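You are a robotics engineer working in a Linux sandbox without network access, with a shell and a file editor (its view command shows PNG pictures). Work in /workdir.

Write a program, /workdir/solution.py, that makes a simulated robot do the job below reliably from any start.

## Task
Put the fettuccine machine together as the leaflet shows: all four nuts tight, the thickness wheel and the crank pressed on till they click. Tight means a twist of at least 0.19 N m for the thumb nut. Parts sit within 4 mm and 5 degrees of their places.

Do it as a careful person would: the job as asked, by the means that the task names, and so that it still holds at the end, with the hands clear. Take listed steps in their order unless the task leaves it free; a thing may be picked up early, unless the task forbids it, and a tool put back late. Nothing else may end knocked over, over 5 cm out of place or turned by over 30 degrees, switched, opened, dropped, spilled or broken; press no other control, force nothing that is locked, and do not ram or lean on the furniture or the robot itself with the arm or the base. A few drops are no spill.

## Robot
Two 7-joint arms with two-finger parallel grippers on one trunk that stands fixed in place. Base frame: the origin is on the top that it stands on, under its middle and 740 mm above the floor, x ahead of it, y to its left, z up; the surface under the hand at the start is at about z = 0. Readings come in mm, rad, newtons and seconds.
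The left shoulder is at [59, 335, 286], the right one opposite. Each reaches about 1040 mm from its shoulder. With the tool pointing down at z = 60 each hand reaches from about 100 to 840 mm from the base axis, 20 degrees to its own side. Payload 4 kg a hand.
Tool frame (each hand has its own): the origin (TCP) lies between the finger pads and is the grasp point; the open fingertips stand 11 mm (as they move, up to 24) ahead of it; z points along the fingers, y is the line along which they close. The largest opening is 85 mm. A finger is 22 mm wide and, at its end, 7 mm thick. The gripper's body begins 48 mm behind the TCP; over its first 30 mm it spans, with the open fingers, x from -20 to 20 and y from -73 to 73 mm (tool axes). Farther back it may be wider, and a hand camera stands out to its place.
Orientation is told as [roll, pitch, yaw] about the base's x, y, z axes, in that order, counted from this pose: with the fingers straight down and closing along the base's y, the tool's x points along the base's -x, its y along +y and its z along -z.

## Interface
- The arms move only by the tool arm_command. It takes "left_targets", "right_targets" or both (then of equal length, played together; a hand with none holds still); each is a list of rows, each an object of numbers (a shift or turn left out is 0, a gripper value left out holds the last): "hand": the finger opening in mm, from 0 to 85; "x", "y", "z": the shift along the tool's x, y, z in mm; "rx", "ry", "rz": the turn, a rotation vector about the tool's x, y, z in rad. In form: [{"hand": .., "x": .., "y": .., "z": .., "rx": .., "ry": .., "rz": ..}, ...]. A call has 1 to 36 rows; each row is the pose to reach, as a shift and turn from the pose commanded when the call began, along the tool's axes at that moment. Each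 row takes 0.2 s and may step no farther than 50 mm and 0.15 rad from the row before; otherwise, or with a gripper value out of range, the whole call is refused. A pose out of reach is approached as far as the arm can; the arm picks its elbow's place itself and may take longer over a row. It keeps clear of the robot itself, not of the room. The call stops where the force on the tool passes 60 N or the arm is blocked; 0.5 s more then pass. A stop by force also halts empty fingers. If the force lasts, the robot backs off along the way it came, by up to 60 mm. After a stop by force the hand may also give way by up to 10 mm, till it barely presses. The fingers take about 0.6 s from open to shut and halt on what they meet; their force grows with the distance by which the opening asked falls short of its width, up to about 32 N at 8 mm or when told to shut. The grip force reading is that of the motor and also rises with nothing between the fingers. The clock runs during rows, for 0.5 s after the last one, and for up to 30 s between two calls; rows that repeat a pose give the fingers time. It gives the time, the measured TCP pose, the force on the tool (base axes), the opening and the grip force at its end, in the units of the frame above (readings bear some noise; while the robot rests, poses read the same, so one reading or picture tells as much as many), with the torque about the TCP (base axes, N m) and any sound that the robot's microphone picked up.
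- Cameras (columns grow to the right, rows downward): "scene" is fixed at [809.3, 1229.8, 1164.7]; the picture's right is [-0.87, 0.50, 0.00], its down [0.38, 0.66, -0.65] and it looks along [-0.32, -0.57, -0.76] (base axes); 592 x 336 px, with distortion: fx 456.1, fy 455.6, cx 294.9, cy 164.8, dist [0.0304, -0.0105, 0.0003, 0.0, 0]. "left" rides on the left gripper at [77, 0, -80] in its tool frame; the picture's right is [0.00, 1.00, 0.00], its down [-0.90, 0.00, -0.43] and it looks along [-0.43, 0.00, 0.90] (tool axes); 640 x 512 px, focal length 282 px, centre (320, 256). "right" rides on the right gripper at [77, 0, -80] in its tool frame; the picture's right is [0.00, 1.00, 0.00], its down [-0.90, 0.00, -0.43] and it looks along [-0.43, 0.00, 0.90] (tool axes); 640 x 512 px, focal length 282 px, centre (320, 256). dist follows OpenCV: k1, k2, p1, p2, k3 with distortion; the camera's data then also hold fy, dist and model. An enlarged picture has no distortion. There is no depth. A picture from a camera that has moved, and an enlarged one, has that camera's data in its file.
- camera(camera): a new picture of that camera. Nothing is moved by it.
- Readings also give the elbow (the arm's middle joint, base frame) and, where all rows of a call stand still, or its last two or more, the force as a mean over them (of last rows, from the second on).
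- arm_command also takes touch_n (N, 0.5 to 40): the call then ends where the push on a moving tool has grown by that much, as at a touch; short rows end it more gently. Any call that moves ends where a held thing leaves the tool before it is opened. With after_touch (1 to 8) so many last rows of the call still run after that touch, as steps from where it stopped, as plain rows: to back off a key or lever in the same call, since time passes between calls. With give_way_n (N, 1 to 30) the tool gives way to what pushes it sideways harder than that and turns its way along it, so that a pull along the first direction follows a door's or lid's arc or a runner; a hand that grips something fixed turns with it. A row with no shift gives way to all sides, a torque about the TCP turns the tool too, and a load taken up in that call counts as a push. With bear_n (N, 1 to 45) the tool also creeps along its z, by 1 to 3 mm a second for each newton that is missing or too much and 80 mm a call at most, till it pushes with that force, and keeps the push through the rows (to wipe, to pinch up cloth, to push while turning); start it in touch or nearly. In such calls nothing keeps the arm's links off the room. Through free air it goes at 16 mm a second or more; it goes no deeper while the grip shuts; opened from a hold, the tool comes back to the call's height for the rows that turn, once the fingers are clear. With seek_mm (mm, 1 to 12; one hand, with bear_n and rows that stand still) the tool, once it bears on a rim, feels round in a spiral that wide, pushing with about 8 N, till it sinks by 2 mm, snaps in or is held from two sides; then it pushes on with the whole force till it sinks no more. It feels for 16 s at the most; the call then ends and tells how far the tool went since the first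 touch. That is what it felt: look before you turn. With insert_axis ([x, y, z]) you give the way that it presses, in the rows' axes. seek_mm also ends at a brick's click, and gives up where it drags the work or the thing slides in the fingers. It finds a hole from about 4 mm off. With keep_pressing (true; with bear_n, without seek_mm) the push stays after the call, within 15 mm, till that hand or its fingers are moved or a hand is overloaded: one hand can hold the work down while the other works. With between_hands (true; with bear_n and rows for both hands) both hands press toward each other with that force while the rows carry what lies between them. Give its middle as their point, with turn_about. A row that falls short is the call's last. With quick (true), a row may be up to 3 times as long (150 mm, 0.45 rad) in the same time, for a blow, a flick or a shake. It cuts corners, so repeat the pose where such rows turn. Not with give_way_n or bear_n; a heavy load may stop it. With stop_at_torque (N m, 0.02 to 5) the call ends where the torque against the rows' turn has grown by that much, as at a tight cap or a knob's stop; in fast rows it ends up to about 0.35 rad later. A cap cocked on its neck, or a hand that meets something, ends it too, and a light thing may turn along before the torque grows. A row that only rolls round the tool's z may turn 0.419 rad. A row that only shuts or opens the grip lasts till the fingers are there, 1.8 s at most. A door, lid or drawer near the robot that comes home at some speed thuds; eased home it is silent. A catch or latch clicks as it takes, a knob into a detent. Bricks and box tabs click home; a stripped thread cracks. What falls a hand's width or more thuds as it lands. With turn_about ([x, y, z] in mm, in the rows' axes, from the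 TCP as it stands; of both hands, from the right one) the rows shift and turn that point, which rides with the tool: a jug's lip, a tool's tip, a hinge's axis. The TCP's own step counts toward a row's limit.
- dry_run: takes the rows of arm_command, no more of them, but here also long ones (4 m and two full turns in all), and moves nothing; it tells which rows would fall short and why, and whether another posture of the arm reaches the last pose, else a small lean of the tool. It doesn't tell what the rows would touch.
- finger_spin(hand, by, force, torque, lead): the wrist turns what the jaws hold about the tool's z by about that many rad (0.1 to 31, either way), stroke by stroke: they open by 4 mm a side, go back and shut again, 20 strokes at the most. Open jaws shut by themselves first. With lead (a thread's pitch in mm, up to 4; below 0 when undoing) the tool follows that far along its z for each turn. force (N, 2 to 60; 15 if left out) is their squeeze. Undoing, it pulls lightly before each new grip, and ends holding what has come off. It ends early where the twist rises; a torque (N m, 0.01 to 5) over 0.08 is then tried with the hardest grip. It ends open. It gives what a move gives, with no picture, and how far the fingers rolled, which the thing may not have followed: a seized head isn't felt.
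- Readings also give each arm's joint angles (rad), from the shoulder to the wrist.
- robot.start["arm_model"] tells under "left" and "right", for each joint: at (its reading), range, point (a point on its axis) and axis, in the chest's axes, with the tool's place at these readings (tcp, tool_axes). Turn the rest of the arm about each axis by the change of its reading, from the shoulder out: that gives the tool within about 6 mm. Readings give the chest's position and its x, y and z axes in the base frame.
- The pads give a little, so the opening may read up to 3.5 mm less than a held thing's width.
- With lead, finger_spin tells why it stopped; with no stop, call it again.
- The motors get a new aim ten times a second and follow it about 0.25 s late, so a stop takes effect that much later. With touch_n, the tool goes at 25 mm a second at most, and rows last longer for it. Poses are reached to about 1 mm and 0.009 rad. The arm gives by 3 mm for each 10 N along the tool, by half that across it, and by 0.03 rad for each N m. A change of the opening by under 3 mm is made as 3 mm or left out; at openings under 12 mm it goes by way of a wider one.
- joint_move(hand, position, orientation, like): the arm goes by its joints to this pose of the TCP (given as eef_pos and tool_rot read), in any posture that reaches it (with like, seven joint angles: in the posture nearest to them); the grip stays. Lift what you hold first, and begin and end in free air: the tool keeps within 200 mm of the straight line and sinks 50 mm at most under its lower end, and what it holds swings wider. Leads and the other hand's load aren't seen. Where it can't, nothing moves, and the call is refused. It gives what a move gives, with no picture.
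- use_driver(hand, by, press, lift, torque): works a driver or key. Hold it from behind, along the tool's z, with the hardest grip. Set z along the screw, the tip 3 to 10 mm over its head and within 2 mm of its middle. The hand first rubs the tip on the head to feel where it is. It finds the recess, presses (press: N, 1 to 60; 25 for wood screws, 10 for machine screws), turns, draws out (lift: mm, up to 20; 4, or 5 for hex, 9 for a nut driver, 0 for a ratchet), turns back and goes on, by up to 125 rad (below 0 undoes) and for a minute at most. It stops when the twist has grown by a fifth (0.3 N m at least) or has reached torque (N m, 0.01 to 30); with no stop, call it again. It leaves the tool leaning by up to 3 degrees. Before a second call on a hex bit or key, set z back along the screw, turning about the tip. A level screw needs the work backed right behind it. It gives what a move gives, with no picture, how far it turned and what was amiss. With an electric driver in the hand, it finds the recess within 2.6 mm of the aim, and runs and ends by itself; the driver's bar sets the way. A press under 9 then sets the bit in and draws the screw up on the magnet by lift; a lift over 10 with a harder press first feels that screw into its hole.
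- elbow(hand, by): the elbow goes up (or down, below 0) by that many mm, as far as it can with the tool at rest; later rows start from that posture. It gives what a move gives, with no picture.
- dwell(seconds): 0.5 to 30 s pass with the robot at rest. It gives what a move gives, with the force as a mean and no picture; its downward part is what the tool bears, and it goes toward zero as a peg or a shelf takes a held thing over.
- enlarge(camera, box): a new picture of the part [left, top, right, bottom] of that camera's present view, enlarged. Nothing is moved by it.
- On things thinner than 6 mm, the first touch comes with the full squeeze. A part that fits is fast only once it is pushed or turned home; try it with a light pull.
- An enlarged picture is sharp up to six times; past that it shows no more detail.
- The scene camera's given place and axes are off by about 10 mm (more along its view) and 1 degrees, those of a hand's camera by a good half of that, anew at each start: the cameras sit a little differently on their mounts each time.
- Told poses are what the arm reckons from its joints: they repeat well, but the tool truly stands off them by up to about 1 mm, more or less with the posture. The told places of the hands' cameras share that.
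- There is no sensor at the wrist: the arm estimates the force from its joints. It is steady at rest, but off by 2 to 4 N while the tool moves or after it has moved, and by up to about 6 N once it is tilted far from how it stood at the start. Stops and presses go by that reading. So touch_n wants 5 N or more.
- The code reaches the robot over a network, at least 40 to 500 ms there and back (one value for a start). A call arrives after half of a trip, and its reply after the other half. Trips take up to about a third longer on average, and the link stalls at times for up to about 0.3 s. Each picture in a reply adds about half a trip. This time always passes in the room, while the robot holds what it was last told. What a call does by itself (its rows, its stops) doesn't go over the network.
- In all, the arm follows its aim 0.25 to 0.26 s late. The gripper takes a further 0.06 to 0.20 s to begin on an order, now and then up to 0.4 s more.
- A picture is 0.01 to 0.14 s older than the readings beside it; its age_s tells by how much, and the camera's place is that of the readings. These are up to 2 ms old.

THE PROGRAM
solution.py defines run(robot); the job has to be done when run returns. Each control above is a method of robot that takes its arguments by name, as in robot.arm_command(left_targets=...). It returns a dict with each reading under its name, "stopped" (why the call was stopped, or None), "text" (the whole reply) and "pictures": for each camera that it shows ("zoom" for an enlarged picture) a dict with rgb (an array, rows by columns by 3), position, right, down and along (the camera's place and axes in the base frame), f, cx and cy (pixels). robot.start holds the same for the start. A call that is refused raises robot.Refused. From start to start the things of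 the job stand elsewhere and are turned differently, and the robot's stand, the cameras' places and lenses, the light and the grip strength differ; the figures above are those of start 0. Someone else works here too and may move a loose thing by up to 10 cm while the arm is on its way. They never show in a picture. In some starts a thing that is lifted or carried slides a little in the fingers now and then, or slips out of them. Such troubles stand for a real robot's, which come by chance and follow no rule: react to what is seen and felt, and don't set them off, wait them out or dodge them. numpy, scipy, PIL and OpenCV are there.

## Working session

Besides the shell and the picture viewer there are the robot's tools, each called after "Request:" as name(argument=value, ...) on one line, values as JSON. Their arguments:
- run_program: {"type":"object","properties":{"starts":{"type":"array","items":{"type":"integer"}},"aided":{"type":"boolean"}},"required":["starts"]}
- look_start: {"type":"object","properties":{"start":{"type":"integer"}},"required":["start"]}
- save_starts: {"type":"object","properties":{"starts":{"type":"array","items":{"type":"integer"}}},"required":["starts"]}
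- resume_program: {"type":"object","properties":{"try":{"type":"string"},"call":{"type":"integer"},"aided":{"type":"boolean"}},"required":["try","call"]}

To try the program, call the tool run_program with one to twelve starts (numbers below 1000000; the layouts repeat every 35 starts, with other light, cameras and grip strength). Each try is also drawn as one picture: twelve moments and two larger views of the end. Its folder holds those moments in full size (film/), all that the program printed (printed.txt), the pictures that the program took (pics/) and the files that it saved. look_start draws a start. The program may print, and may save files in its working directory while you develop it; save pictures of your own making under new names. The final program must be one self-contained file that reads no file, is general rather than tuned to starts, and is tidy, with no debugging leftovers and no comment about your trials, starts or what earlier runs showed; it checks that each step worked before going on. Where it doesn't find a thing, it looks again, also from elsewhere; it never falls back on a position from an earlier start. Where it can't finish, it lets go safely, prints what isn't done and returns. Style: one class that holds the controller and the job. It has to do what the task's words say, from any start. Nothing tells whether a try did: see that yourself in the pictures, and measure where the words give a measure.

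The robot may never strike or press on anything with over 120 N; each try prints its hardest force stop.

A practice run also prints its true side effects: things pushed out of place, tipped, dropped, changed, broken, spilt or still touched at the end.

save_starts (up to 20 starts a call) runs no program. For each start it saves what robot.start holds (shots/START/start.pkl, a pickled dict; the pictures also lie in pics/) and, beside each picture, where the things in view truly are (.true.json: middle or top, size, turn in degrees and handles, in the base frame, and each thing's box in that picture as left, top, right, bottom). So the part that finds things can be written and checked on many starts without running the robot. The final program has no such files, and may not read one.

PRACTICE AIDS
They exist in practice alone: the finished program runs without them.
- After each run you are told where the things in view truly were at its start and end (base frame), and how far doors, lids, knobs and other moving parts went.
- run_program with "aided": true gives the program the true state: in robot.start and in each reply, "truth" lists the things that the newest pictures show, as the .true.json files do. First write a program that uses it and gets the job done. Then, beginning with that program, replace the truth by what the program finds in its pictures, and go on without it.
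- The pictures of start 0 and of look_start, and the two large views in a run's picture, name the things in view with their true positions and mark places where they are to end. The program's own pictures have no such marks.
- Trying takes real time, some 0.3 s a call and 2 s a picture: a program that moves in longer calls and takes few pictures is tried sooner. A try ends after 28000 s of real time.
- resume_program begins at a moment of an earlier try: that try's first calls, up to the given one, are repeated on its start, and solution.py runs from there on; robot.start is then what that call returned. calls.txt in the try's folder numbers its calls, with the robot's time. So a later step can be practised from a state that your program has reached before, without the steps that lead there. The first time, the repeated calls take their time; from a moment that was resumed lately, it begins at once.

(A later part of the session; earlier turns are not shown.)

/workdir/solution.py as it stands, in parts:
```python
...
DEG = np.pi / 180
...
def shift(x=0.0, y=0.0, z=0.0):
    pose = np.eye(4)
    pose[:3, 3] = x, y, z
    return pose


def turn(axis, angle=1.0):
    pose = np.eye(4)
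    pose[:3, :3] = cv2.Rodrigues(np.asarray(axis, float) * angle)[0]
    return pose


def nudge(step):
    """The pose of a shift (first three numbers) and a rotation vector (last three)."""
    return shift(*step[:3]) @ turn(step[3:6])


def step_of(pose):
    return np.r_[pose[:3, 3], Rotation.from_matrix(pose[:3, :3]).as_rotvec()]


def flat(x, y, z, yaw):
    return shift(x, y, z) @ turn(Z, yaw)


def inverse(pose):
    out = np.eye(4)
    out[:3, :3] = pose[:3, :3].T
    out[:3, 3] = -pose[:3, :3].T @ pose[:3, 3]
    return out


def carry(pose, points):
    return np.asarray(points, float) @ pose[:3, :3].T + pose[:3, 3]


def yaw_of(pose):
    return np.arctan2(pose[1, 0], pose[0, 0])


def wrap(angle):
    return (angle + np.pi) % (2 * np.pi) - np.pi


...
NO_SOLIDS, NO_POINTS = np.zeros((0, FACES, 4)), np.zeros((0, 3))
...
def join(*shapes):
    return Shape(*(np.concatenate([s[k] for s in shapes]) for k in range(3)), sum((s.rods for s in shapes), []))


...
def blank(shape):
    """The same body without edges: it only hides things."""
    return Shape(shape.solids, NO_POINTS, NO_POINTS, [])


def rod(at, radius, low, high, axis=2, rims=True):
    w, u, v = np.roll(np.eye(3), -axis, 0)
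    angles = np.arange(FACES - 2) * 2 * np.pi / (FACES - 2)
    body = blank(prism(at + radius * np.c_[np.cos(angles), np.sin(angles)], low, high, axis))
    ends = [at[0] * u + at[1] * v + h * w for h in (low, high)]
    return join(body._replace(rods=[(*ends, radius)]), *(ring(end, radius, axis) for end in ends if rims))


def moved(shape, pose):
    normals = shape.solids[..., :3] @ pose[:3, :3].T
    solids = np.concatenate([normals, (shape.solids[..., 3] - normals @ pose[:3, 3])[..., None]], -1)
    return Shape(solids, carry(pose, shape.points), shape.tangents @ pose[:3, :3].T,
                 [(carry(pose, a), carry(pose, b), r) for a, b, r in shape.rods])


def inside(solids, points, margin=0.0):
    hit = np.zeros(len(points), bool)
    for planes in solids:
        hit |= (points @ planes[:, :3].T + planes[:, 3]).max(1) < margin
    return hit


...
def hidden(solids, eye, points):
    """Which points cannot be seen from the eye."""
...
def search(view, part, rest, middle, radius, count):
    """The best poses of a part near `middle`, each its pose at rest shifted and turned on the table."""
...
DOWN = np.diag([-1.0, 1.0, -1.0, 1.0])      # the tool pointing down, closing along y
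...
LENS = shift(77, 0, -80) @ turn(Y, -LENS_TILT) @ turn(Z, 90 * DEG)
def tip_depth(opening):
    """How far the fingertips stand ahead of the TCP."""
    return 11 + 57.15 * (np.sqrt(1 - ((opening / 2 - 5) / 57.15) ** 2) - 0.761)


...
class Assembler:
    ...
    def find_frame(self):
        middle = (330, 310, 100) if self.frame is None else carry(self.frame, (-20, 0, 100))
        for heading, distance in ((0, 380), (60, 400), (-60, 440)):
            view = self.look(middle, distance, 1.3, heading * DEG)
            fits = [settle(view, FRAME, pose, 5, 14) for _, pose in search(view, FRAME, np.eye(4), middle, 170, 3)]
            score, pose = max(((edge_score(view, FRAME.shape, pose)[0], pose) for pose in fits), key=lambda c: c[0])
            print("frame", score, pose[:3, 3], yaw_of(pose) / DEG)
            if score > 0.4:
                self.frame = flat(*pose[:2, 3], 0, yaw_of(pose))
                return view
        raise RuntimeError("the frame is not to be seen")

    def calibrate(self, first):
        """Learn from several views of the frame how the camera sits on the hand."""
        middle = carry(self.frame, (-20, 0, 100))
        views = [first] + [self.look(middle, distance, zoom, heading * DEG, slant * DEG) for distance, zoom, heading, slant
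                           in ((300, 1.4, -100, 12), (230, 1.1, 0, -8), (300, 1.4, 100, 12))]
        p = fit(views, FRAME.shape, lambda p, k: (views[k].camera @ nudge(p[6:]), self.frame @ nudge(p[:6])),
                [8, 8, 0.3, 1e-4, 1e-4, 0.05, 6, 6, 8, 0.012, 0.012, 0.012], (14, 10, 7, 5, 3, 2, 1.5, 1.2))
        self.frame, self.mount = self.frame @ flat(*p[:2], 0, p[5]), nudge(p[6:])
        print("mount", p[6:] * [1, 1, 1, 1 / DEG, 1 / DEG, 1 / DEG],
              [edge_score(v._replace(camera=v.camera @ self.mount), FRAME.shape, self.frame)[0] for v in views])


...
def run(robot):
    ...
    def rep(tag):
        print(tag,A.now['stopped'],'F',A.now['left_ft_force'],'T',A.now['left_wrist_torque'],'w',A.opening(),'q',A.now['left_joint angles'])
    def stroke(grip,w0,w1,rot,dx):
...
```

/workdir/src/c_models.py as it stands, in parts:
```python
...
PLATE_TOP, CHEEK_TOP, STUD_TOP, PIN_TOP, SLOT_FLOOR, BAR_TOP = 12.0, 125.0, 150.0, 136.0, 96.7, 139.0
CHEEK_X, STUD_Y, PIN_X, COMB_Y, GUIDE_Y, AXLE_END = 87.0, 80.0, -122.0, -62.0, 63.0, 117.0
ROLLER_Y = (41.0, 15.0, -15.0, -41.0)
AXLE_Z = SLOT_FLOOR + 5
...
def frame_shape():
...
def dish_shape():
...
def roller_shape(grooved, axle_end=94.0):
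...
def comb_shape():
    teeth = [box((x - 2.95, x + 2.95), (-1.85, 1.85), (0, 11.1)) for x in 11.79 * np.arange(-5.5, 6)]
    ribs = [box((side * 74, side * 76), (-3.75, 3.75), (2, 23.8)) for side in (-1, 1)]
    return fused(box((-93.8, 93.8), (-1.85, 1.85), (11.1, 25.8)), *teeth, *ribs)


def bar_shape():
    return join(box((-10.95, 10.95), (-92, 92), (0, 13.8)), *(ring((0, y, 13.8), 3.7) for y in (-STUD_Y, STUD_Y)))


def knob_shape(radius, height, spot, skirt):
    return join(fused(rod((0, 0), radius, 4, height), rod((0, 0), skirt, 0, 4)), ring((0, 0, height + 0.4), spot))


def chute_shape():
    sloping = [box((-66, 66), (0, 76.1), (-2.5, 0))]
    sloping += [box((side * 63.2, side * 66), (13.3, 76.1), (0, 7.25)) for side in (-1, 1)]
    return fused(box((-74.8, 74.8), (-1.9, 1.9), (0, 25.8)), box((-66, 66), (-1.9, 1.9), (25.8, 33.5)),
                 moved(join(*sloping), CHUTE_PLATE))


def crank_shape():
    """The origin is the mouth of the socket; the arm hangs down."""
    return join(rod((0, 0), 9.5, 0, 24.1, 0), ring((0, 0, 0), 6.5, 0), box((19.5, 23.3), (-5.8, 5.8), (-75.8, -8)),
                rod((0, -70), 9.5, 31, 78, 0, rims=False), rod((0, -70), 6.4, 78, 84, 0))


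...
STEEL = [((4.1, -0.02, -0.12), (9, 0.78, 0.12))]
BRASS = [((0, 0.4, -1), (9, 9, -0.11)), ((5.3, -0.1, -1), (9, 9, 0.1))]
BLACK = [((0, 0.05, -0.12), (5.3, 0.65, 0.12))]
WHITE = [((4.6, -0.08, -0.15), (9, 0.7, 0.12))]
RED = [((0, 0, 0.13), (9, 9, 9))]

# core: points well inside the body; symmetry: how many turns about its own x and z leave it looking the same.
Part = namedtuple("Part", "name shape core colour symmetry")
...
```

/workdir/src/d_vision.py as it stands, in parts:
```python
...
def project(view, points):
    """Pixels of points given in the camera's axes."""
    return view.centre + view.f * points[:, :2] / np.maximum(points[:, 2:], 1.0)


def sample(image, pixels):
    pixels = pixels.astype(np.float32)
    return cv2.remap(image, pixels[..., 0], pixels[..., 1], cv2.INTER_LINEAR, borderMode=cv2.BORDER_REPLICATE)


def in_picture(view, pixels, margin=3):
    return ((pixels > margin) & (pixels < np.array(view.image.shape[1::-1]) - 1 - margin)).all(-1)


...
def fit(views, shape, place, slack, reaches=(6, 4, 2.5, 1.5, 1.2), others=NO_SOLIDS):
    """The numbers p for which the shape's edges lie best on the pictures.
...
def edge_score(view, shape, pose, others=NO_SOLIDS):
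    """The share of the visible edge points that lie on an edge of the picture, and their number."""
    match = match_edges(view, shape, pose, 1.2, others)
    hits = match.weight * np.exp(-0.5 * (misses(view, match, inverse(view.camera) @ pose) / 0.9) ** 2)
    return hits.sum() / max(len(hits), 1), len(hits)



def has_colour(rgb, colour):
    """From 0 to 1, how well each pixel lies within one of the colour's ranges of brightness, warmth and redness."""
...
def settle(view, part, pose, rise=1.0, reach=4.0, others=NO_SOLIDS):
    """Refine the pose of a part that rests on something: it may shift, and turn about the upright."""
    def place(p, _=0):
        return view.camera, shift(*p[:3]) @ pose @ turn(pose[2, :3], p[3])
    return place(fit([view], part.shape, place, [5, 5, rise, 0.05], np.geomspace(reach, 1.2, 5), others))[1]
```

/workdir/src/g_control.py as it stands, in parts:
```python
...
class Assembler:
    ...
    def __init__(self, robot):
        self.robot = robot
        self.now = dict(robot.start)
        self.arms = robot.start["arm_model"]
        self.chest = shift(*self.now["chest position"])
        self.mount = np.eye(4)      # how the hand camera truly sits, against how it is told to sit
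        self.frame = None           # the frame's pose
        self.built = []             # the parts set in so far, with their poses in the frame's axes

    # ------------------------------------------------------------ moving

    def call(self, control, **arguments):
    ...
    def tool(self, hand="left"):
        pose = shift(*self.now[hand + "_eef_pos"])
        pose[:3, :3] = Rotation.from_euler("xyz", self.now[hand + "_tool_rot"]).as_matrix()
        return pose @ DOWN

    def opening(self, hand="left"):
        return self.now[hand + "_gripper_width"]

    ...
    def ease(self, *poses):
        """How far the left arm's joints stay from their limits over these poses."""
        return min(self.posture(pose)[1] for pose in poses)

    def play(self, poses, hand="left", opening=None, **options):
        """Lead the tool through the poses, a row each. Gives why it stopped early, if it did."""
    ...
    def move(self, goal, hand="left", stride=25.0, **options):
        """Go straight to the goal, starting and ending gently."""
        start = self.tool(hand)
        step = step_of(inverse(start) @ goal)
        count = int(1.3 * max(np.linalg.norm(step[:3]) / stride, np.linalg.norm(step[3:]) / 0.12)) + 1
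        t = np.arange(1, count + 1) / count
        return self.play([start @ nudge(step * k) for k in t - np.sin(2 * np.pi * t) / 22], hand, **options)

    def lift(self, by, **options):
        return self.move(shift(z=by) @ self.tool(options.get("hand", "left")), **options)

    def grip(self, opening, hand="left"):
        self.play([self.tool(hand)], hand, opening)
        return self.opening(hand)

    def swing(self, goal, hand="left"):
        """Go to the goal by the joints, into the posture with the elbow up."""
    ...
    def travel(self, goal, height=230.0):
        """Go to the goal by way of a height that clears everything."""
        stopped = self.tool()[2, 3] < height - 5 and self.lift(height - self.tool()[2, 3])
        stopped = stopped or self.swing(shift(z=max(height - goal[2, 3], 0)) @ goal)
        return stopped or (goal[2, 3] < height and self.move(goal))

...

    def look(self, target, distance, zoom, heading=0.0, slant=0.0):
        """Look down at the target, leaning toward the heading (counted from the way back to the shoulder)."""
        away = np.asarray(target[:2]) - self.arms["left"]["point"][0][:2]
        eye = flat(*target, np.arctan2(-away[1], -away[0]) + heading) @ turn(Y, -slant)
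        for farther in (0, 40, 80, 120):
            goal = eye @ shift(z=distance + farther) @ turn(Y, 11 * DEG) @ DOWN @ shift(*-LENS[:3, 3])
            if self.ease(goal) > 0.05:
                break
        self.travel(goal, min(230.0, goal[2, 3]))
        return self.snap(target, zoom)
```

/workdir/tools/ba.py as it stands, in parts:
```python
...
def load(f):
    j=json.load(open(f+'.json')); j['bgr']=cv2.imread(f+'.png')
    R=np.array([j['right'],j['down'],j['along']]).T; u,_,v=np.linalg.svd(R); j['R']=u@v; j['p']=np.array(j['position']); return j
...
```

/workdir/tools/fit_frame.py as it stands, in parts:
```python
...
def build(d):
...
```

Request:
run_program(starts=[1], aided=true)

```text
start 1: the program ran to its end; ended at 163 s after 75 calls; force stops 0; side effects: none; picture: runs/014_start1/film.png
truly, at the start (base frame, mm): pasta machine frame middle [375.0, 344.0, 75.0], turned 105.0 degrees; long grooved roller middle [359.0, 17.0, 24.0], turned 169.0 degrees; short grooved roller middle [451.0, -5.0, 24.0], turned 168.0 degrees; smooth roller middle [404.0, 1.0, 24.0], turned 168.0 degrees; smooth roller middle [311.0, 11.0, 24.0], turned 168.0 degrees; scraper comb middle [271.0, 16.0, 32.0], turned 84.0 degrees; feed chute middle [211.0, 22.0, 51.0], turned 84.0 degrees; flour dish middle [290.0, 722.0, 13.0], turned 90.0 degrees; bearing bar middle [307.0, 545.0, 11.0], turned 90.0 degrees; bearing bar middle [307.0, 600.0, 11.0], turned 90.0 degrees; thumb nut middle [430.0, 545.0, 13.0], turned 90.0 degrees; thumb nut middle [430.0, 600.0, 13.0], turned 90.0 degrees; thumb nut middle [482.0, 545.0, 13.0], turned 90.0 degrees; thumb nut middle [482.0, 600.0, 13.0], turned 90.0 degrees; thickness wheel middle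 [278.0, 839.0, 10.0], turned -96.0 degrees; hand crank middle [448.0, 690.0, 14.0], turned 180.0 degrees
truly, at the end (base frame, mm): pasta machine frame middle [349.0, 313.0, 75.0], turned 69.0 degrees; long grooved roller middle [359.0, 17.0, 24.0], turned 169.0 degrees; short grooved roller middle [451.0, -5.0, 24.0], turned 168.0 degrees; smooth roller middle [404.0, 1.0, 24.0], turned 168.0 degrees; smooth roller middle [311.0, 11.0, 24.0], turned 168.0 degrees; scraper comb middle [271.0, 16.0, 32.0], turned 84.0 degrees; feed chute middle [211.0, 22.0, 51.0], turned 84.0 degrees; flour dish middle [290.0, 722.0, 13.0], turned 90.0 degrees; bearing bar middle [307.0, 545.0, 11.0], turned 90.0 degrees; bearing bar middle [307.0, 600.0, 11.0], turned 90.0 degrees; thumb nut middle [430.0, 545.0, 13.0], turned 90.0 degrees; thumb nut middle [430.0, 600.0, 13.0], turned 90.0 degrees; thumb nut middle [482.0, 545.0, 13.0], turned 90.0 degrees; thumb nut middle [482.0, 600.0, 13.0], turned 90.0 degrees; thickness wheel middle [278.0, 839.0, 10.0], turned -96.0 degrees; hand crank middle [448.0, 690.0, 14.0], turned 180.0 degrees
, -1.784]
stroke None F [-2.3, 0.7, 0.3] T [-0.21, -0.65, 0.9] w 62.8 q [0.159, 0.302, -0.122, 2.239, 0.052, 0.604, -1.639]
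frame 0.6845789694307529 [365.46 365.14   0.12] 82.38560414728185
   error [-3.25 13.53  6.87]
down None F [-0.6, -1.6, 0.8] T [0.26, -0.11, 0.08] w 80.8 q [0.264, 0.297, -0.009, 2.239, -0.002, 0.606, -1.707]
grip None F [-2.0, -1.7, 2.2] T [0.23, 0.72, -0.05] w 60.0 q [0.272, 0.297, -0.005, 2.241, 0.005, 0.606, -1.716]
stroke None F [5.4, 8.6, 0.3] T [0.22, 0.65, -0.45] w 60.0 q [0.307, 0.291, -0.003, 2.25, 0.016, 0.597, -1.759]
stroke None F [5.9, 6.5, -4.0] T [-0.3, 0.1, -0.55] w 60.0 q [0.344, 0.283, -0.01, 2.265, 0.017, 0.59, -1.796]
stroke None F [3.6, 6.8, -0.2] T [-0.29, -0.12, -0.89] w 60.0 q [0.358, 0.279, -0.021, 2.269, 0.0, 0.595, -1.81]
frame 0.7010887677477785 [346.04 338.87  -0.16] 81.83505949272322
   error [-1.19 -0.75 -0.55]
down None F [-0.2, -1.4, 0.2] T [0.24, 0.0, 0.09] w 80.8 q [0.176, 0.264, -0.117, 2.323, 0.054, 0.565, -2.461]
grip None F [0.6, -0.3, -1.2] T [0.1, 0.12, -0.07] w 80.8 q [0.145, 0.264, -0.161, 2.33, 0.084, 0.548, -2.292]
stroke None F [-0.7, -0.1, 4.4] T [0.1, 0.13, 1.7] w 81.6 q [0.056, 0.223, -0.229, 2.388, 0.098, 0.539, -1.986]
stroke stopped in row 7 (left hand): the held thing left the tool; the commanded pose is now the measured one F [-0.5, -1.1, 0.3] T [0.18, 0.04, 0.56] w 76.8 q [-0.073, 0.201, -0.307, 2.436, 0.124, 0.517, -1.564]
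stroke None F [-2.8, -0.6, 1.7] T [-0.34, -0.57, 1.18] w 77.6 q [-0.227, 0.18, -0.368, 2.471, 0.122, 0.504, -1.14]
frame 0.685643932744602 [369.11 324.3    0.23] 28.189587116865425
   error [ 6.   -4.78  6.35]
down None F [-1.0, -0.9, -0.8] T [0.09, -0.06, 0.04] w 80.4 q [-0.127, 0.443, 0.002, 1.998, -0.01, 0.698, 0.344]
grip None F [-3.1, -0.6, -0.1] T [-0.04, -0.1, -0.07] w 80.8 q [-0.073, 0.44, 0.066, 2.005, -0.038, 0.695, 0.159]
stroke None F [-3.4, 0.4, 0.3] T [0.64, 0.13, -1.93] w 80.4 q [-0.089, 0.403, 0.148, 2.072, -0.089, 0.677, -0.005]
stroke stopped in row 7 (left hand): the held thing left the tool; the commanded pose is now the measured one F [-2.7, -0.2, 1.7] T [0.0, -0.28, -1.55] w 82.0 q [-0.07, 0.354, 0.26, 2.176, -0.159, 0.62, -0.265]
stroke stopped in row 1 (left hand): the held thing left the tool; the commanded pose is now the measured one F [-1.3, -0.9, -0.7] T [0.11, -0.13, -0.01] w 76.4 q [-0.084, 0.346, 0.255, 2.182, -0.155, 0.625, -0.239]
frame 0.6943810570195297 [356.73 332.69  -0.06] 69.4351642898116
   error [ -2.    -4.68 -18.75]
```

```bash
cd /workdir; head -9 runs/014_start1/printed.txt | cut -c1-200; ls runs/014_start1/film
```

```text
frame 0.7247406871300596 [368.5  364.81   0.84] 105.6013670327356
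mount [ 2.19  0.91  1.29  0.26 -0.32 -0.06] [0.7196568542278748, 0.7151137619767469, 0.6898543590594922, 0.6266366360107117]
down None F [0.3, 0.3, 0.3] T [0.0, 0.12, 0.06] w 80.4 q [0.236, 0.38, 0.014, 2.093, -0.01, 0.672, -2.054]
grip None F [-0.2, 2.3, 1.8] T [-0.26, 0.85, -0.25] w 60.0 q [0.236, 0.38, 0.012, 2.093, -0.009, 0.674, -2.054]
stroke None F [2.1, -2.4, 1.1] T [0.17, 0.24, 0.61] w 60.8 q [0.229, 0.351, -0.024, 2.15, 0.012, 0.635, -1.955]
stroke None F [0.5, 0.1, 0.0] T [-0.01, -0.54, 0.95] w 62.4 q [0.204, 0.321, -0.079, 2.208, 0.056, 0.614, -1.784]
stroke None F [-2.3, 0.7, 0.3] T [-0.21, -0.65, 0.9] w 62.8 q [0.159, 0.302, -0.122, 2.239, 0.052, 0.604, -1.639]
frame 0.6845789694307529 [365.46 365.14   0.12] 82.38560414728185
   error [-3.25 13.53  6.87]
00_0s.png
01_21s.png
02_37s.png
03_49s.png
04_64s.png
05_81s.png
06_87s.png
07_101s.png
08_116s.png
09_133s.png
10_150s.png
11_163s.png
```

View /workdir/runs/014_start1/film.png

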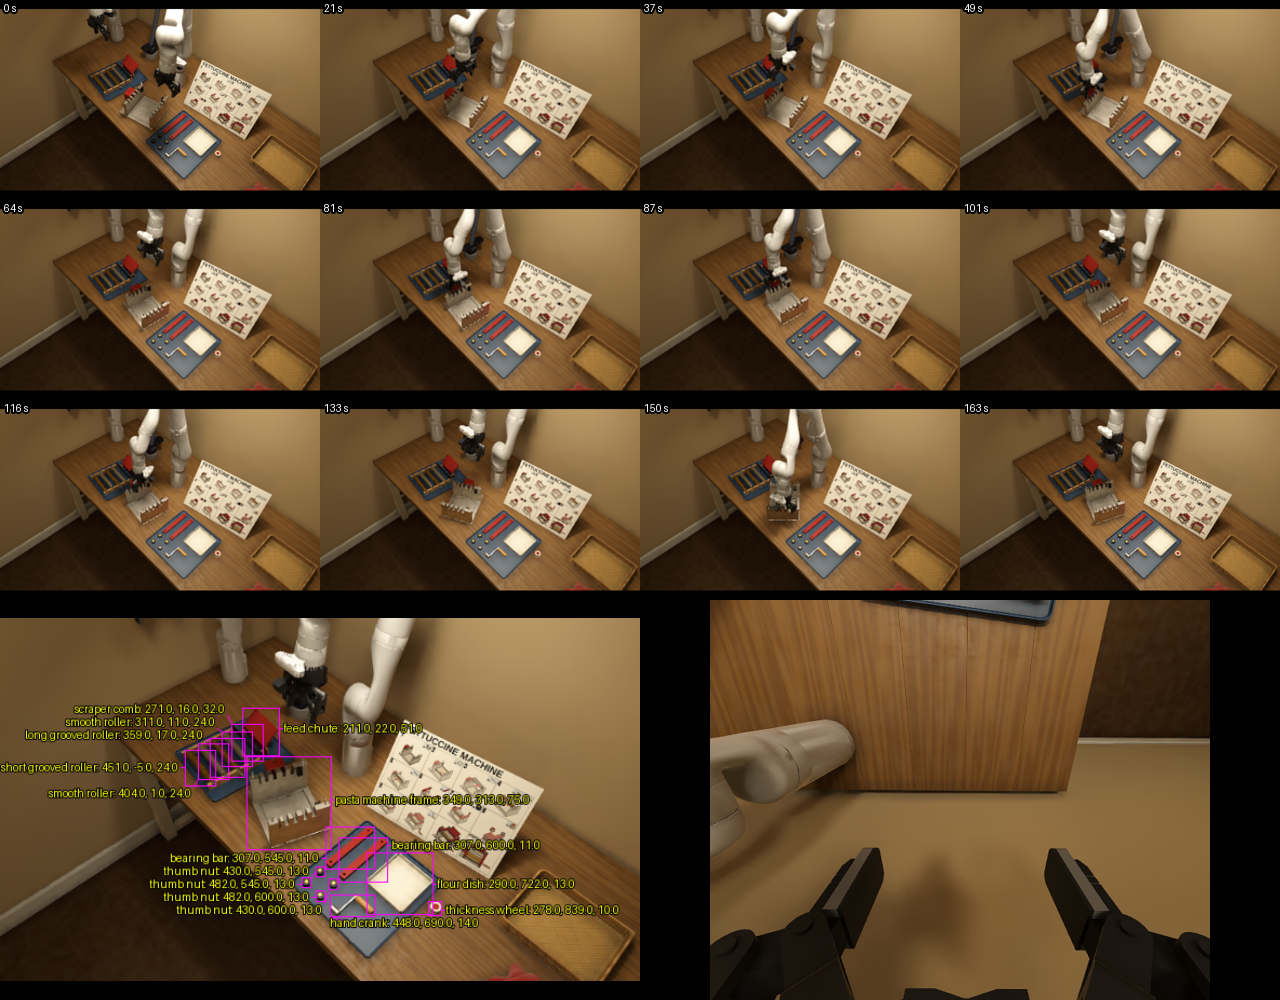

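```bash
cd /workdir
python3 - <<'E'
import re
s=open('src/c_models.py').read()
s=s[:s.index('# core: points well inside')]
s+='''# core: points well inside the body; symmetry: how many turns about its own x and z leave it looking the same;
# rests: the ways in which it lies, over the middle of the table's and a tray's height unless it has a stand.
Part = namedtuple("Part", "name shape core colour symmetry rests")
ROUND = 360


def part_of(name, shape, rests, colour=(), symmetry=(1, 1)):
    spots = np.random.default_rng(0).uniform(shape.points.min(0), shape.points.max(0), (6000, 3))
    return Part(name, shape, spots[inside(shape.solids, spots, -0.8)][:200], colour, symmetry, rests)


def symmetry_at(part, rest):
    """How many turns about the upright leave a part at rest looking the same."""
    return part.symmetry[1] if abs(rest[2, 2]) > 0.99 else 1


FRAME = part_of("frame", frame_shape(), [np.eye(4)])
DISH = part_of("flour dish", dish_shape(), [shift(z=4)], WHITE, (1, 2))
SMOOTH = part_of("smooth roller", roller_shape(False), [shift(z=23.5)], STEEL, (ROUND, 2))
SHORT = part_of("short grooved roller", roller_shape(True), [shift(z=23.5)], BRASS, (ROUND, 2))
LONG = part_of("long grooved roller", roller_shape(True, AXLE_END), [shift(z=23.5)], BRASS, (ROUND, 1))
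COMB = part_of("comb", comb_shape(), [shift(z=19)], BLACK, (1, 2))
BAR = part_of("bearing bar", bar_shape(), [shift(z=4)], RED, (2, 2))
NUT = part_of("thumb nut", knob_shape(12.2, 17, 5.05, 9), [shift(z=4)], (), (1, ROUND))
WHEEL = part_of("thickness wheel", knob_shape(15, 20.2, 8.7, 16.5), [shift(z=2)], (), (1, ROUND))
CHUTE = part_of("feed chute", chute_shape(), [shift(z=7) @ turn(X, -1.8 * DEG)], RED)
CRANK = part_of("crank", crank_shape(), [shift(z=13.5) @ turn(X, 90 * DEG)])
AXLE_TIP = rod((0, 0), 4.95, 98, AXLE_END - 0.5, 0)     # what tells the long roller from the short one
'''
open('src/c_models.py','w').write(s)
s=open('src/g_control.py').read()
s=s[:s.index('    def look(')]
s+='''    def look(self, target, distance, zoom, heading=np.pi, slant=0.0):
        """Look down at the target from that distance, the view leaning toward the heading."""
        eye = flat(*target, heading) @ turn(Y, -slant)
        for farther in (0, 40, 80, 120):
            goal = eye @ shift(z=distance + farther) @ turn(Y, 11 * DEG) @ DOWN @ shift(*-LENS[:3, 3])
            if self.ease(goal) > 0.05:
                break
        self.travel(goal)
        return self.snap(target, zoom)
'''
s=s.replace('''        self.built = []             # the parts set in so far, with their poses in the frame's axes
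''','''        self.built = []             # the parts set in so far, with their poses in the frame's axes
        self.places = {}            # for each kind of part, the spots on the table where it is worth looking
        self.held = None            # the pose of the part in hand, in the tool's axes
''')
open('src/g_control.py','w').write(s)
E
cat >> src/d_vision.py <<'E'


def colour_score(view, part, pose, others=NO_SOLIDS):
    """The share of the part's visible body that has the part's colour."""
    spots = carry(pose, part.core)
    pixels = project(view, carry(inverse(view.camera), spots))
    pixels = pixels[in_picture(view, pixels) & ~hidden(np.concatenate([view.cover, others]), view.camera[:3, 3], spots)]
    return has_colour(sample(view.image, pixels[None]), part.colour).mean() if len(pixels) and part.colour else 1.0
E
cat > src/h_job.py <<'E'

    def machine(self, but=None):
        """The solids of the frame and of the parts in it."""
        shapes = [moved(blank(part.shape), self.frame @ pose) for part, pose in [(FRAME, np.eye(4))] + self.built
                  if part is not but]
        return np.concatenate([NO_SOLIDS] + [shape.solids for shape in shapes])

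    def likeness(self, view, part, pose, others=NO_SOLIDS):
        """From 0 to 1, how much the picture looks as if the part lay there."""
        edges, count = edge_score(view, part.shape, pose, others)
        colour = colour_score(view, part, pose, others)
        tips = [edge_score(view, AXLE_TIP, pose @ turn(Z, a), others)[0] for a in (0, np.pi)] if part in (SHORT, LONG) else []
        print("      like", part.name, pose[:3, 3].round(1), round(yaw_of(pose) / DEG, 1), "edges %.2f n %d colour %.2f" % (edges, count, colour), np.round(tips, 2))
        if part is SHORT:
            edges *= 1 - max(tips)
        if part is LONG:
            edges *= tips[0]
        return edges * colour

    def spot(self, view, part, middle, radius, count=4):
        """The likely poses of a part in a picture, best first, each after its likeness."""
        others = self.machine()
        poses = [settle(view, part, pose, others=others) for rest in part.rests
                 for _, pose in search(view, part, rest, middle, radius, count)]
        if part is LONG:
            poses += [pose @ turn(Z, np.pi) for pose in poses]
        return sorted(((self.likeness(view, part, pose, others), pose) for pose in poses), key=lambda c: -c[0])

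    def survey(self):
        """Note where the parts lie, to either side of the frame."""
        for middle, parts in (((310, 0, 20), (SMOOTH, CHUTE)), ((330, 670, 20), (DISH, BAR, NUT, WHEEL, CRANK))):
            view = self.look(middle, 420, 1.3)
            for part in parts:
                found = search(view, part, part.rests[0], middle, 230, 1 + (part in (SMOOTH, BAR)))
                self.places[part.name] = [pose[:3, 3] for _, pose in found]
        for part in (SHORT, LONG, COMB):
            self.places[part.name] = sorted(self.places[SMOOTH.name], key=lambda p: p[0], reverse=part is SHORT)

    def find(self, part):
        for middle in self.places[part.name]:
            view = self.look(middle, 300, 1.7, slant=25 * DEG if part is COMB else 10 * DEG)
            score, pose = self.spot(view, part, middle, 110)[0]
            if score > 0.15:
                return pose
        raise RuntimeError(f"no {part.name} is to be seen")

    # ------------------------------------------------------------ the frame

    def find_frame(self):
        middle = (330, 310, 100) if self.frame is None else carry(self.frame, (-20, 0, 100))
        for heading, distance in ((180, 380), (240, 400), (120, 440)):
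            view = self.look(middle, distance, 1.3, heading * DEG)
            fits = [settle(view, FRAME, pose, 5, 14) for _, pose in search(view, FRAME, np.eye(4), middle, 170, 3)]
            score, pose = max(((edge_score(view, FRAME.shape, pose)[0], pose) for pose in fits), key=lambda c: c[0])
            print("frame %.2f" % score, pose[:3, 3], round(yaw_of(pose) / DEG, 1))
            if score > 0.4:
                self.frame = flat(*pose[:2, 3], 0, yaw_of(pose))
                return view
        raise RuntimeError("the frame is not to be seen")

    def calibrate(self, first):
        """Learn from several views of the frame how the camera sits on the hand."""
        middle = carry(self.frame, (-20, 0, 100))
        views = [first] + [self.look(middle, distance, zoom, heading * DEG, slant * DEG) for distance, zoom, heading, slant
                           in ((300, 1.4, 80, 12), (230, 1.1, 180, -8), (300, 1.4, 280, 12))]
        p = fit(views, FRAME.shape, lambda p, k: (views[k].camera @ nudge(p[6:]), self.frame @ nudge(p[:6])),
                [8, 8, 0.3, 1e-4, 1e-4, 0.05, 6, 6, 8, 0.012, 0.012, 0.012], (14, 10, 7, 5, 3, 2, 1.5, 1.2))
        self.frame, self.mount = self.frame @ flat(*p[:2], 0, p[5]), nudge(p[6:])
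        print("mount", p[6:] * [1, 1, 1, 1 / DEG, 1 / DEG, 1 / DEG],
              np.round([edge_score(v._replace(camera=v.camera @ self.mount), FRAME.shape, self.frame)[0] for v in views], 2))

    def face_frame(self):
        """Slide the frame to the middle between the trays and turn its crank side to the left."""
        left, right = min(p[1] for p in self.places[BAR.name]), np.mean([p[1] for p in self.places[SMOOTH.name]])
        goal = np.array([340, (left - 11 + right + AXLE_END) / 2, 0])
        for _ in range(6):
            middle = carry(self.frame, (-20, 0, 0))
            slide, spin = goal - middle, wrap(90 * DEG - yaw_of(self.frame))
            if np.linalg.norm(slide) < 15 and abs(spin) < 8 * DEG:
                return
            self.drag_frame(middle, slide, spin)
            self.find_frame()
        raise RuntimeError("the frame does not follow the hand")

    def drag_frame(self, middle, slide, spin):
        """Hold the frame by its gearbox, slide it, then turn it about its middle as far as the arm can."""
        lag = np.sign(spin) * min(7 * DEG, abs(spin))       # the fingers give by so much before the frame turns
        slides = [shift(*slide * t) for t in np.linspace(0, 1, int(np.linalg.norm(slide) / 6) + 2)]
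        turns = [shift(*middle + slide) @ turn(Z, spin * t) @ shift(*-middle)
                 for t in np.linspace(0, 1, int(abs(spin) / 0.06) + 2)]
        plans = []
        for lean in (0, 15, 28):
            for flip in (0, np.pi):
                grasp = turn(Y, lean * DEG) @ turn(Z, flip) @ DOWN @ shift(z=-20)
                gearbox = self.frame @ shift(-120, 0, CHEEK_TOP - 24)
                path = [m @ gearbox @ grasp for m in slides]
                path += [m @ gearbox @ turn(Z, lag * min(k / 3, 1)) @ grasp for k, m in enumerate(turns)]
                checks = np.unique(np.r_[0:len(path):8, len(path) - 1])
                eases = np.minimum.accumulate([self.ease(path[k]) for k in checks])
                reach = checks[eases > 0.12].max(initial=-1)
                plans.append((reach, min(eases[-1], 0.3) - lean / 1000, path[:reach + 1]))
        path = max(plans, key=lambda plan: plan[:2])[2]
        if not path:
            raise RuntimeError("the frame is out of reach")
        self.grip(82)
        self.travel(shift(z=60) @ path[0])
        if not self.move(path[0], touch_n=8):
            self.grip(0)
            print("drag", self.play(path), len(path), self.opening())
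        self.grip(85)
        self.lift(70)

    def follow_frame(self, view, part=None):
        """Refresh the frame's pose from a close picture."""
        others = self.machine(but=FRAME)
        if part:
            others = np.concatenate([others, moved(part.shape, view.tool @ self.held).solids])
        pose = settle(view, FRAME, self.frame, 1.0, 6, others)
        score = edge_score(view, FRAME.shape, pose, others)
        print("   frame moved", step_of(inverse(self.frame) @ pose)[[0, 1, 2, 5]] * [1, 1, 1, 1 / DEG], "score %.2f n %d" % score)
        self.frame = pose

    # ------------------------------------------------------------ handling a part

    def pick(self, part, seat, grasps, width, clearance=7.0):
        """Take the part from the table, with the one of the grasps that suits the arm best here and at its seat."""
        pose = self.find(part)
        twins = [turn(Z, np.pi * k) for k in range(min(part.symmetry[1], 2))]
        if part.symmetry[1] == ROUND:
            twins = [turn(Z, np.pi - yaw_of(pose))]
        options = [(twin, grasp) for twin in twins for grasp in grasps]
        twin, grasp = max(options, key=lambda o: min(self.ease(pose @ o[0] @ o[1]), 0.4) + min(self.ease(self.frame @ seat @ o[1]), 0.4))
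        pose = pose @ twin
        self.grip(width + 2 * clearance)
        self.travel(pose @ grasp @ shift(z=-70))
        view = self.snap(pose[:3, 3], 1.25 if len(part.shape.points) > 200 else 2.5)
        seen = settle(view, part, pose, 1.5, 8)
        print("   hover", part.name, step_of(inverse(pose) @ seen) * [1, 1, 1, 1 / DEG, 1 / DEG, 1 / DEG])
        self.likeness(view, part, seen)
        seen[2, 3] = pose[2, 3]
        self.move(seen @ grasp @ shift(z=-30))
        stopped = self.move(seen @ grasp, touch_n=7)
        self.grip(0)
        print("   gripped", stopped, self.opening(), self.now["left_grasp_force"], self.now["left_ft_force"])
        self.held = inverse(grasp)
        self.lift(45, stride=12)
        self.call("dwell", seconds=0.5)
        print("   lifted", self.now["stopped"], self.opening(), self.now["left_ft_force"])

    def follow_part(self, view, part):
        """Refresh the pose of the part in the fingers."""
        def place(p, _=0):
            return view.camera, view.tool @ nudge(p) @ self.held
        p = fit([view], part.shape, place, [2, 0.5, 2, 0.02, 0.05, 0.01], (8, 5, 3, 2, 1.5))
        self.held = nudge(p) @ self.held
        print("   in hand", p * [1, 1, 1, 1 / DEG, 1 / DEG, 1 / DEG])
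        self.likeness(view, part, view.tool @ self.held)

    def aim(self, part, pose):
        """Bring the part to a pose in the frame's axes, correct it by a picture of both, and give the tool's way to hold it."""
        self.travel(self.frame @ pose @ inverse(self.held))
        view = self.snap(carry(self.frame, pose[:3, 3]), 1.15 if len(part.shape.points) > 200 else 1.6)
        self.follow_part(view, part)
        self.follow_frame(view, part)
        self.put(pose)

    def put(self, pose, **options):
        """Move the part in hand to a pose in the frame's axes."""
        stopped = self.move(self.frame @ pose @ inverse(self.held), **options)
        print("   put", step_of(inverse(pose) @ inverse(self.frame) @ self.tool() @ self.held) * [1, 1, 1, 1 / DEG, 1 / DEG, 1 / DEG], self.now["left_ft_force"], stopped and stopped[:60])
        return stopped

    def let_go(self, by=5.0):
        self.grip(max(self.opening() + 2 * by, 13))
        self.held = None

    def seated(self, part, seat):
        """Look whether the part sits in its place."""
        view = self.snap(carry(self.frame, seat[:3, 3]), 1.2)
        self.built.append((part, seat))
        self.follow_frame(view)
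        self.built.pop()
        others = self.machine()
        p = fit([view], part.shape, lambda p, _: (view.camera, self.frame @ seat @ nudge(p)), [2, 2, 2, 0.03, 0.03, 0.03], (6, 4, 2.5, 1.5), others)
        print("   seated", part.name, p * [1, 1, 1, 1 / DEG, 1 / DEG, 1 / DEG])
        self.likeness(view, part, self.frame @ seat @ nudge(p), others)
        self.built.append((part, seat))

    # ------------------------------------------------------------ the steps

    def fit_dish(self):
        seat = shift(z=PLATE_TOP)
        grasps = [shift(0, -68.65, 6) @ turn(Z, flip) @ DOWN @ shift(x=-9) @ turn(Y, 7 * DEG) @ shift(z=-tip_depth(3)) for flip in (0, np.pi)]
        self.pick(DISH, seat, grasps, 3, 9)
        self.aim(DISH, shift(0, -25, 150) @ seat)
        self.put(shift(0, -25, 15) @ seat, touch_n=7)
        self.put(shift(0, 0, 8) @ seat, touch_n=7)
        self.aim_here(DISH)
        self.put(shift(0, 0, 8) @ seat, touch_n=7)
        self.put(seat, touch_n=6)
        self.let_go()
        self.lift(140)
        self.seated(DISH, seat)

    def aim_here(self, part):
        view = self.snap((self.tool() @ self.held)[:3, 3], 1.0)
        self.follow_part(view, part)

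    def fit_roller(self, part, y):
        seat = shift(0, y, AXLE_Z)
        grasps = [shift(z=-6) @ turn(Z, flip) @ DOWN @ shift(z=-tip_depth(25)) for flip in (0, np.pi)]
        self.pick(part, seat, grasps, 25, 6)
        self.aim(part, shift(z=42) @ seat)
        self.put(shift(z=19 if y < 40 else 2) @ seat, touch_n=8)
        self.let_go(3)
        self.lift(70)
        self.seated(part, seat)

    def fit_comb(self):
        seat = shift(0, COMB_Y, SLOT_FLOOR - 11.1)
        grasps = [shift(z=14) @ turn(Z, flip) @ DOWN @ shift(z=-tip_depth(4)) for flip in (0, np.pi)]
        self.pick(COMB, seat, grasps, 4, 7)
        self.aim(COMB, shift(z=48) @ seat)
        self.put(shift(z=15) @ seat, touch_n=6)
        self.let_go()
        self.lift(70)
        self.seated(COMB, seat)

    def fit_bar(self, side):
        seat = shift(side * CHEEK_X, 0, CHEEK_TOP)
        grasps = [shift(z=3) @ turn(Z, flip) @ DOWN @ shift(z=-tip_depth(22)) for flip in (-np.pi / 2, np.pi / 2)]
        self.pick(BAR, seat, grasps, 22)
        self.aim(BAR, shift(z=33) @ seat)
        self.put(seat, touch_n=6)
        self.let_go()
        self.lift(70)
        self.seated(BAR, seat)
E
cat > tools/devtail.py <<'E'


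import json, pickle, inspect, base64
np.set_printoptions(suppress=True, precision=2, linewidth=200, legacy='1.25')
def true_of(A, name):
    return [t for t in A.now['truth'] if name in t['name']]
class Dev(Assembler):
    shots = 0
    calls = 0
    def call(self, control, **k):
        self.calls += 1
        r = super().call(control, **k)
        t = self.now['text']
        if 'heard' in t.lower() or 'sound' in t.lower() or 'click' in t.lower() or 'thud' in t.lower():
            print('   [%d] SOUND' % self.calls, [l for l in t.split('\n') if any(w in l.lower() for w in ('heard', 'sound', 'click', 'thud'))])
        if r and 'touch' not in r: print('   [%d] STOP' % self.calls, control, r[:150])
        return r
    def snap(self, target=None, zoom=1.0):
        v = super().snap(target, zoom)
        self.shots += 1
        who = [f.function for f in inspect.stack()[1:5]]
        name = 'v%03d_%s' % (self.shots, '_'.join(w for w in who if w not in ('look', 'run', '<listcomp>', '<module>'))[:40])
        cv2.imwrite(name + '.png', self.now['pictures']['zoom']['rgb'][..., ::-1])
        pickle.dump(dict(view=tuple(v._replace(image=None)), frame=self.frame, held=self.held, opening=self.opening(), built=[(p.name, s) for p, s in self.built], truth=self.now.get('truth'), target=target), open(name + '.pkl', 'wb'))
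        print('   <v%03d>' % self.shots)
        return v
    def mark(self, tag):
        s = {k: v for k, v in self.__dict__.items() if k not in ('robot', 'now', 'built')}
        s['built'] = [(p.name, q) for p, q in self.built]
        pickle.dump(s, open('state_%s.pkl' % tag, 'wb'))
        print('== MARK', tag, 'call', self.calls, 't', self.now['time'])
    @classmethod
    def resume(cls, robot, blob):
        A = cls.__new__(cls); A.__dict__.update(pickle.loads(base64.b64decode(blob))); A.robot = robot; A.now = dict(robot.start)
        parts = {p.name: p for p in globals().values() if isinstance(p, Part)}
        A.built = [(parts[n], q) for n, q in A.built]
        return A
E
cat > tools/build.sh <<'E'
#!/bin/bash
# build.sh body.py [runs/NNN_startS/state_TAG.pkl] : production sources + a development body (+ STATE for Dev.resume)
cd /workdir; cat src/[a-h]_*.py tools/devtail.py "$1" > solution.py
if [ -n "$2" ]; then echo "STATE='$(base64 -w0 $2)'" >> solution.py; python3 -c "import pickle;print('resume at call',pickle.load(open('$2','rb'))['calls'])"; fi
python3 -c "import ast;ast.parse(open('solution.py').read())"
E
sed -i 's/if part in (SHORT, LONG) else \[\]/if part is SHORT or part is LONG else []/; s/1 + (part in (SMOOTH, BAR))/1 + (part is SMOOTH or part is BAR)/' src/h_job.py
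cat > tmp/body.py <<'E'
def run(robot):
    A=Dev(robot)
    A.swing(flat(330,-320,380,-90*DEG)@DOWN,'right')
    A.calibrate(A.find_frame()); A.survey(); print(A.places); A.face_frame(); A.mark('faced')
    A.fit_dish(); A.mark('dish')
    for p,y in zip((SMOOTH,SMOOTH,SHORT,LONG),ROLLER_Y): A.fit_roller(p,y); A.mark('roller%d'%y)
    A.fit_comb(); A.mark('comb')
    for s in(-1,1): A.fit_bar(s); A.mark('bar%d'%s)
    print('\n'*60)
E
tools/build.sh tmp/body.py
```

```text
(no output)
```

Request:
run_program(starts=[0], aided=true)

```text
start 0: the program ran to its end; ended at 446 s after 254 calls; force stops 0; side effects: none; picture: runs/015_start0/film.png
truly, at the start (base frame, mm): pasta machine frame middle [342.0, 351.0, 75.0], turned 159.0 degrees; long grooved roller middle [377.0, 39.0, 24.0], turned 174.0 degrees; short grooved roller middle [471.0, 24.0, 24.0], turned 173.0 degrees; smooth roller middle [424.0, 26.0, 24.0], turned 173.0 degrees; smooth roller middle [330.0, 29.0, 24.0], turned 173.0 degrees; scraper comb middle [290.0, 31.0, 32.0], turned 88.0 degrees; feed chute middle [229.0, 33.0, 51.0], turned 88.0 degrees; flour dish middle [293.0, 703.0, 13.0], turned 99.0 degrees; bearing bar middle [307.0, 545.0, 11.0], turned 90.0 degrees; bearing bar middle [307.0, 600.0, 11.0], turned 90.0 degrees; thumb nut middle [430.0, 545.0, 13.0], turned 90.0 degrees; thumb nut middle [430.0, 600.0, 13.0], turned 90.0 degrees; thumb nut middle [482.0, 545.0, 13.0], turned 90.0 degrees; thumb nut middle [482.0, 600.0, 13.0], turned 90.0 degrees; thickness wheel middle [457.0, 767.0, 14.0], turned 90.0 degrees; hand crank middle [448.0, 690.0, 14.0], turned 180.0 degrees
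truly, at the end (base frame, mm): pasta machine frame middle [336.0, 338.0, 75.0], turned 92.0 degrees; long grooved roller middle [376.0, 371.0, 102.0], turned -178.0 degrees; short grooved roller middle [351.0, 358.0, 102.0], turned -178.0 degrees; smooth roller middle [295.0, 357.0, 102.0], turned -3.0 degrees; smooth roller middle [320.0, 358.0, 102.0], turned -178.0 degrees; scraper comb middle [290.0, 31.0, 32.0], turned 88.0 degrees; feed chute middle [229.0, 33.0, 51.0], turned 88.0 degrees; flour dish middle [302.0, 706.0, 13.0], turned 99.0 degrees; bearing bar middle [334.0, 446.0, 132.0], turned -89.0 degrees; bearing bar middle [339.0, 271.0, 132.0], turned 92.0 degrees; thumb nut middle [430.0, 545.0, 13.0], turned 90.0 degrees; thumb nut middle [430.0, 600.0, 13.0], turned 90.0 degrees; thumb nut middle [482.0, 545.0, 13.0], turned 90.0 degrees; thumb nut middle [482.0, 600.0, 13.0], turned 90.0 degrees; thickness wheel middle [457.0, 767.0, 14.0], turned 90.0 degrees; hand crank middle [448.0, 690.0, 14.0], turned 180.0 degrees
 0.07] score 0.69 n 877
   seated comb [-0.   -0.63  0.33 -0.26 -0.15  0.02]
      like comb [398.6 360.8  85.7] 91.6 edges 0.21 n 304 colour 0.70 []
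== MARK comb call 200 t 360.8
   <v035>
      like bearing bar [307.4 545.2   3.7] 90.2 edges 0.81 n 198 colour 1.00 []
      like bearing bar [307.5 600.3   3.8] 90.1 edges 0.90 n 276 colour 1.00 []
      like bearing bar [228.  545.1   4. ] 90.0 edges 0.46 n 180 colour 0.55 []
      like bearing bar [236.2 600.2   3.9] 90.1 edges 0.58 n 221 colour 0.67 []
   <v036>
   hover bearing bar [ 0.34  1.07 -0.32  0.    0.    0.11]
      like bearing bar [306.4 600.6   3.5] 90.2 edges 0.78 n 170 colour 1.00 []
   gripped None 22.0 31.7 [-0.5, 1.5, 1.8]
   lifted None 22.0 [-0.3, 0.8, -2.5]
   <v037>
   in hand [-0.38  0.23 -0.09 -0.31  0.07  0.05]
      like bearing bar [337.7 272.6 157.7] 91.5 edges 0.73 n 66 colour 0.95 []
   frame moved [-0.11 -0.61 -0.05  0.23] score 0.57 n 472
   put [-0.17  0.19  0.31 -0.07 -0.09 -0.15] [-1.2, 0.0, -1.5] None
   put [ 0.08  0.19  0.11 -0.07 -0.21 -0.15] [-0.2, 0.8, 1.1] None
   <v038>
   frame moved [-0.09 -0.01  0.02 -0.04] score 0.63 n 740
   seated bearing bar [-0.29 -0.22 -0.23 -0.02 -0.05  0.35]
      like bearing bar [339.5 271.7 124.5] 92.1 edges 0.82 n 164 colour 0.95 []
== MARK bar-1 call 227 t 396.6
   <v039>
      like bearing bar [307.4 545.5   3.8] 90.2 edges 0.80 n 198 colour 1.00 []
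      like bearing bar [229.  545.3   4. ] 90.1 edges 0.40 n 207 colour 0.56 []
      like bearing bar [390.3 465.5   4. ] 1.5 edges 0.14 n 146 colour 0.22 []
      like bearing bar [345.2 568.7   4. ] 110.6 edges 0.08 n 256 colour 0.38 []
   <v040>
   hover bearing bar [-0.8   0.24  0.23  0.    0.   -0.17]
      like bearing bar [307.6 546.3   4.1] -90.0 edges 0.69 n 167 colour 0.80 []
   gripped None 22.0 31.5 [-0.1, 1.8, 2.2]
   lifted None 22.0 [-0.6, 0.6, -3.5]
   <v041>
   in hand [ 0.88  0.3   0.34 -0.4   0.18  0.07]
      like bearing bar [335.5 445.4 157.6] 91.5 edges 0.84 n 64 colour 1.00 []
   frame moved [-0.32  0.36  0.44 -0.2 ] score 0.57 n 283
   put [-0.69 -0.02  0.22 -0.18  0.29 -0.09] [-0.2, 1.7, -0.6] None
   put [-0.02 -0.13  0.72  0.05  0.12 -0.09] [0.4, 0.5, 0.0] None
   <v042>
   frame moved [ 0.29 -0.14  0.11  0.02] score 0.60 n 419
   seated bearing bar [ 0.27 -0.52 -0.14 -0.19 -0.01 -0.18]
      like bearing bar [334.5 446.2 125.2] 91.4 edges 0.83 n 166 colour 1.00 []
== MARK bar1 call 254 t 446.3
```

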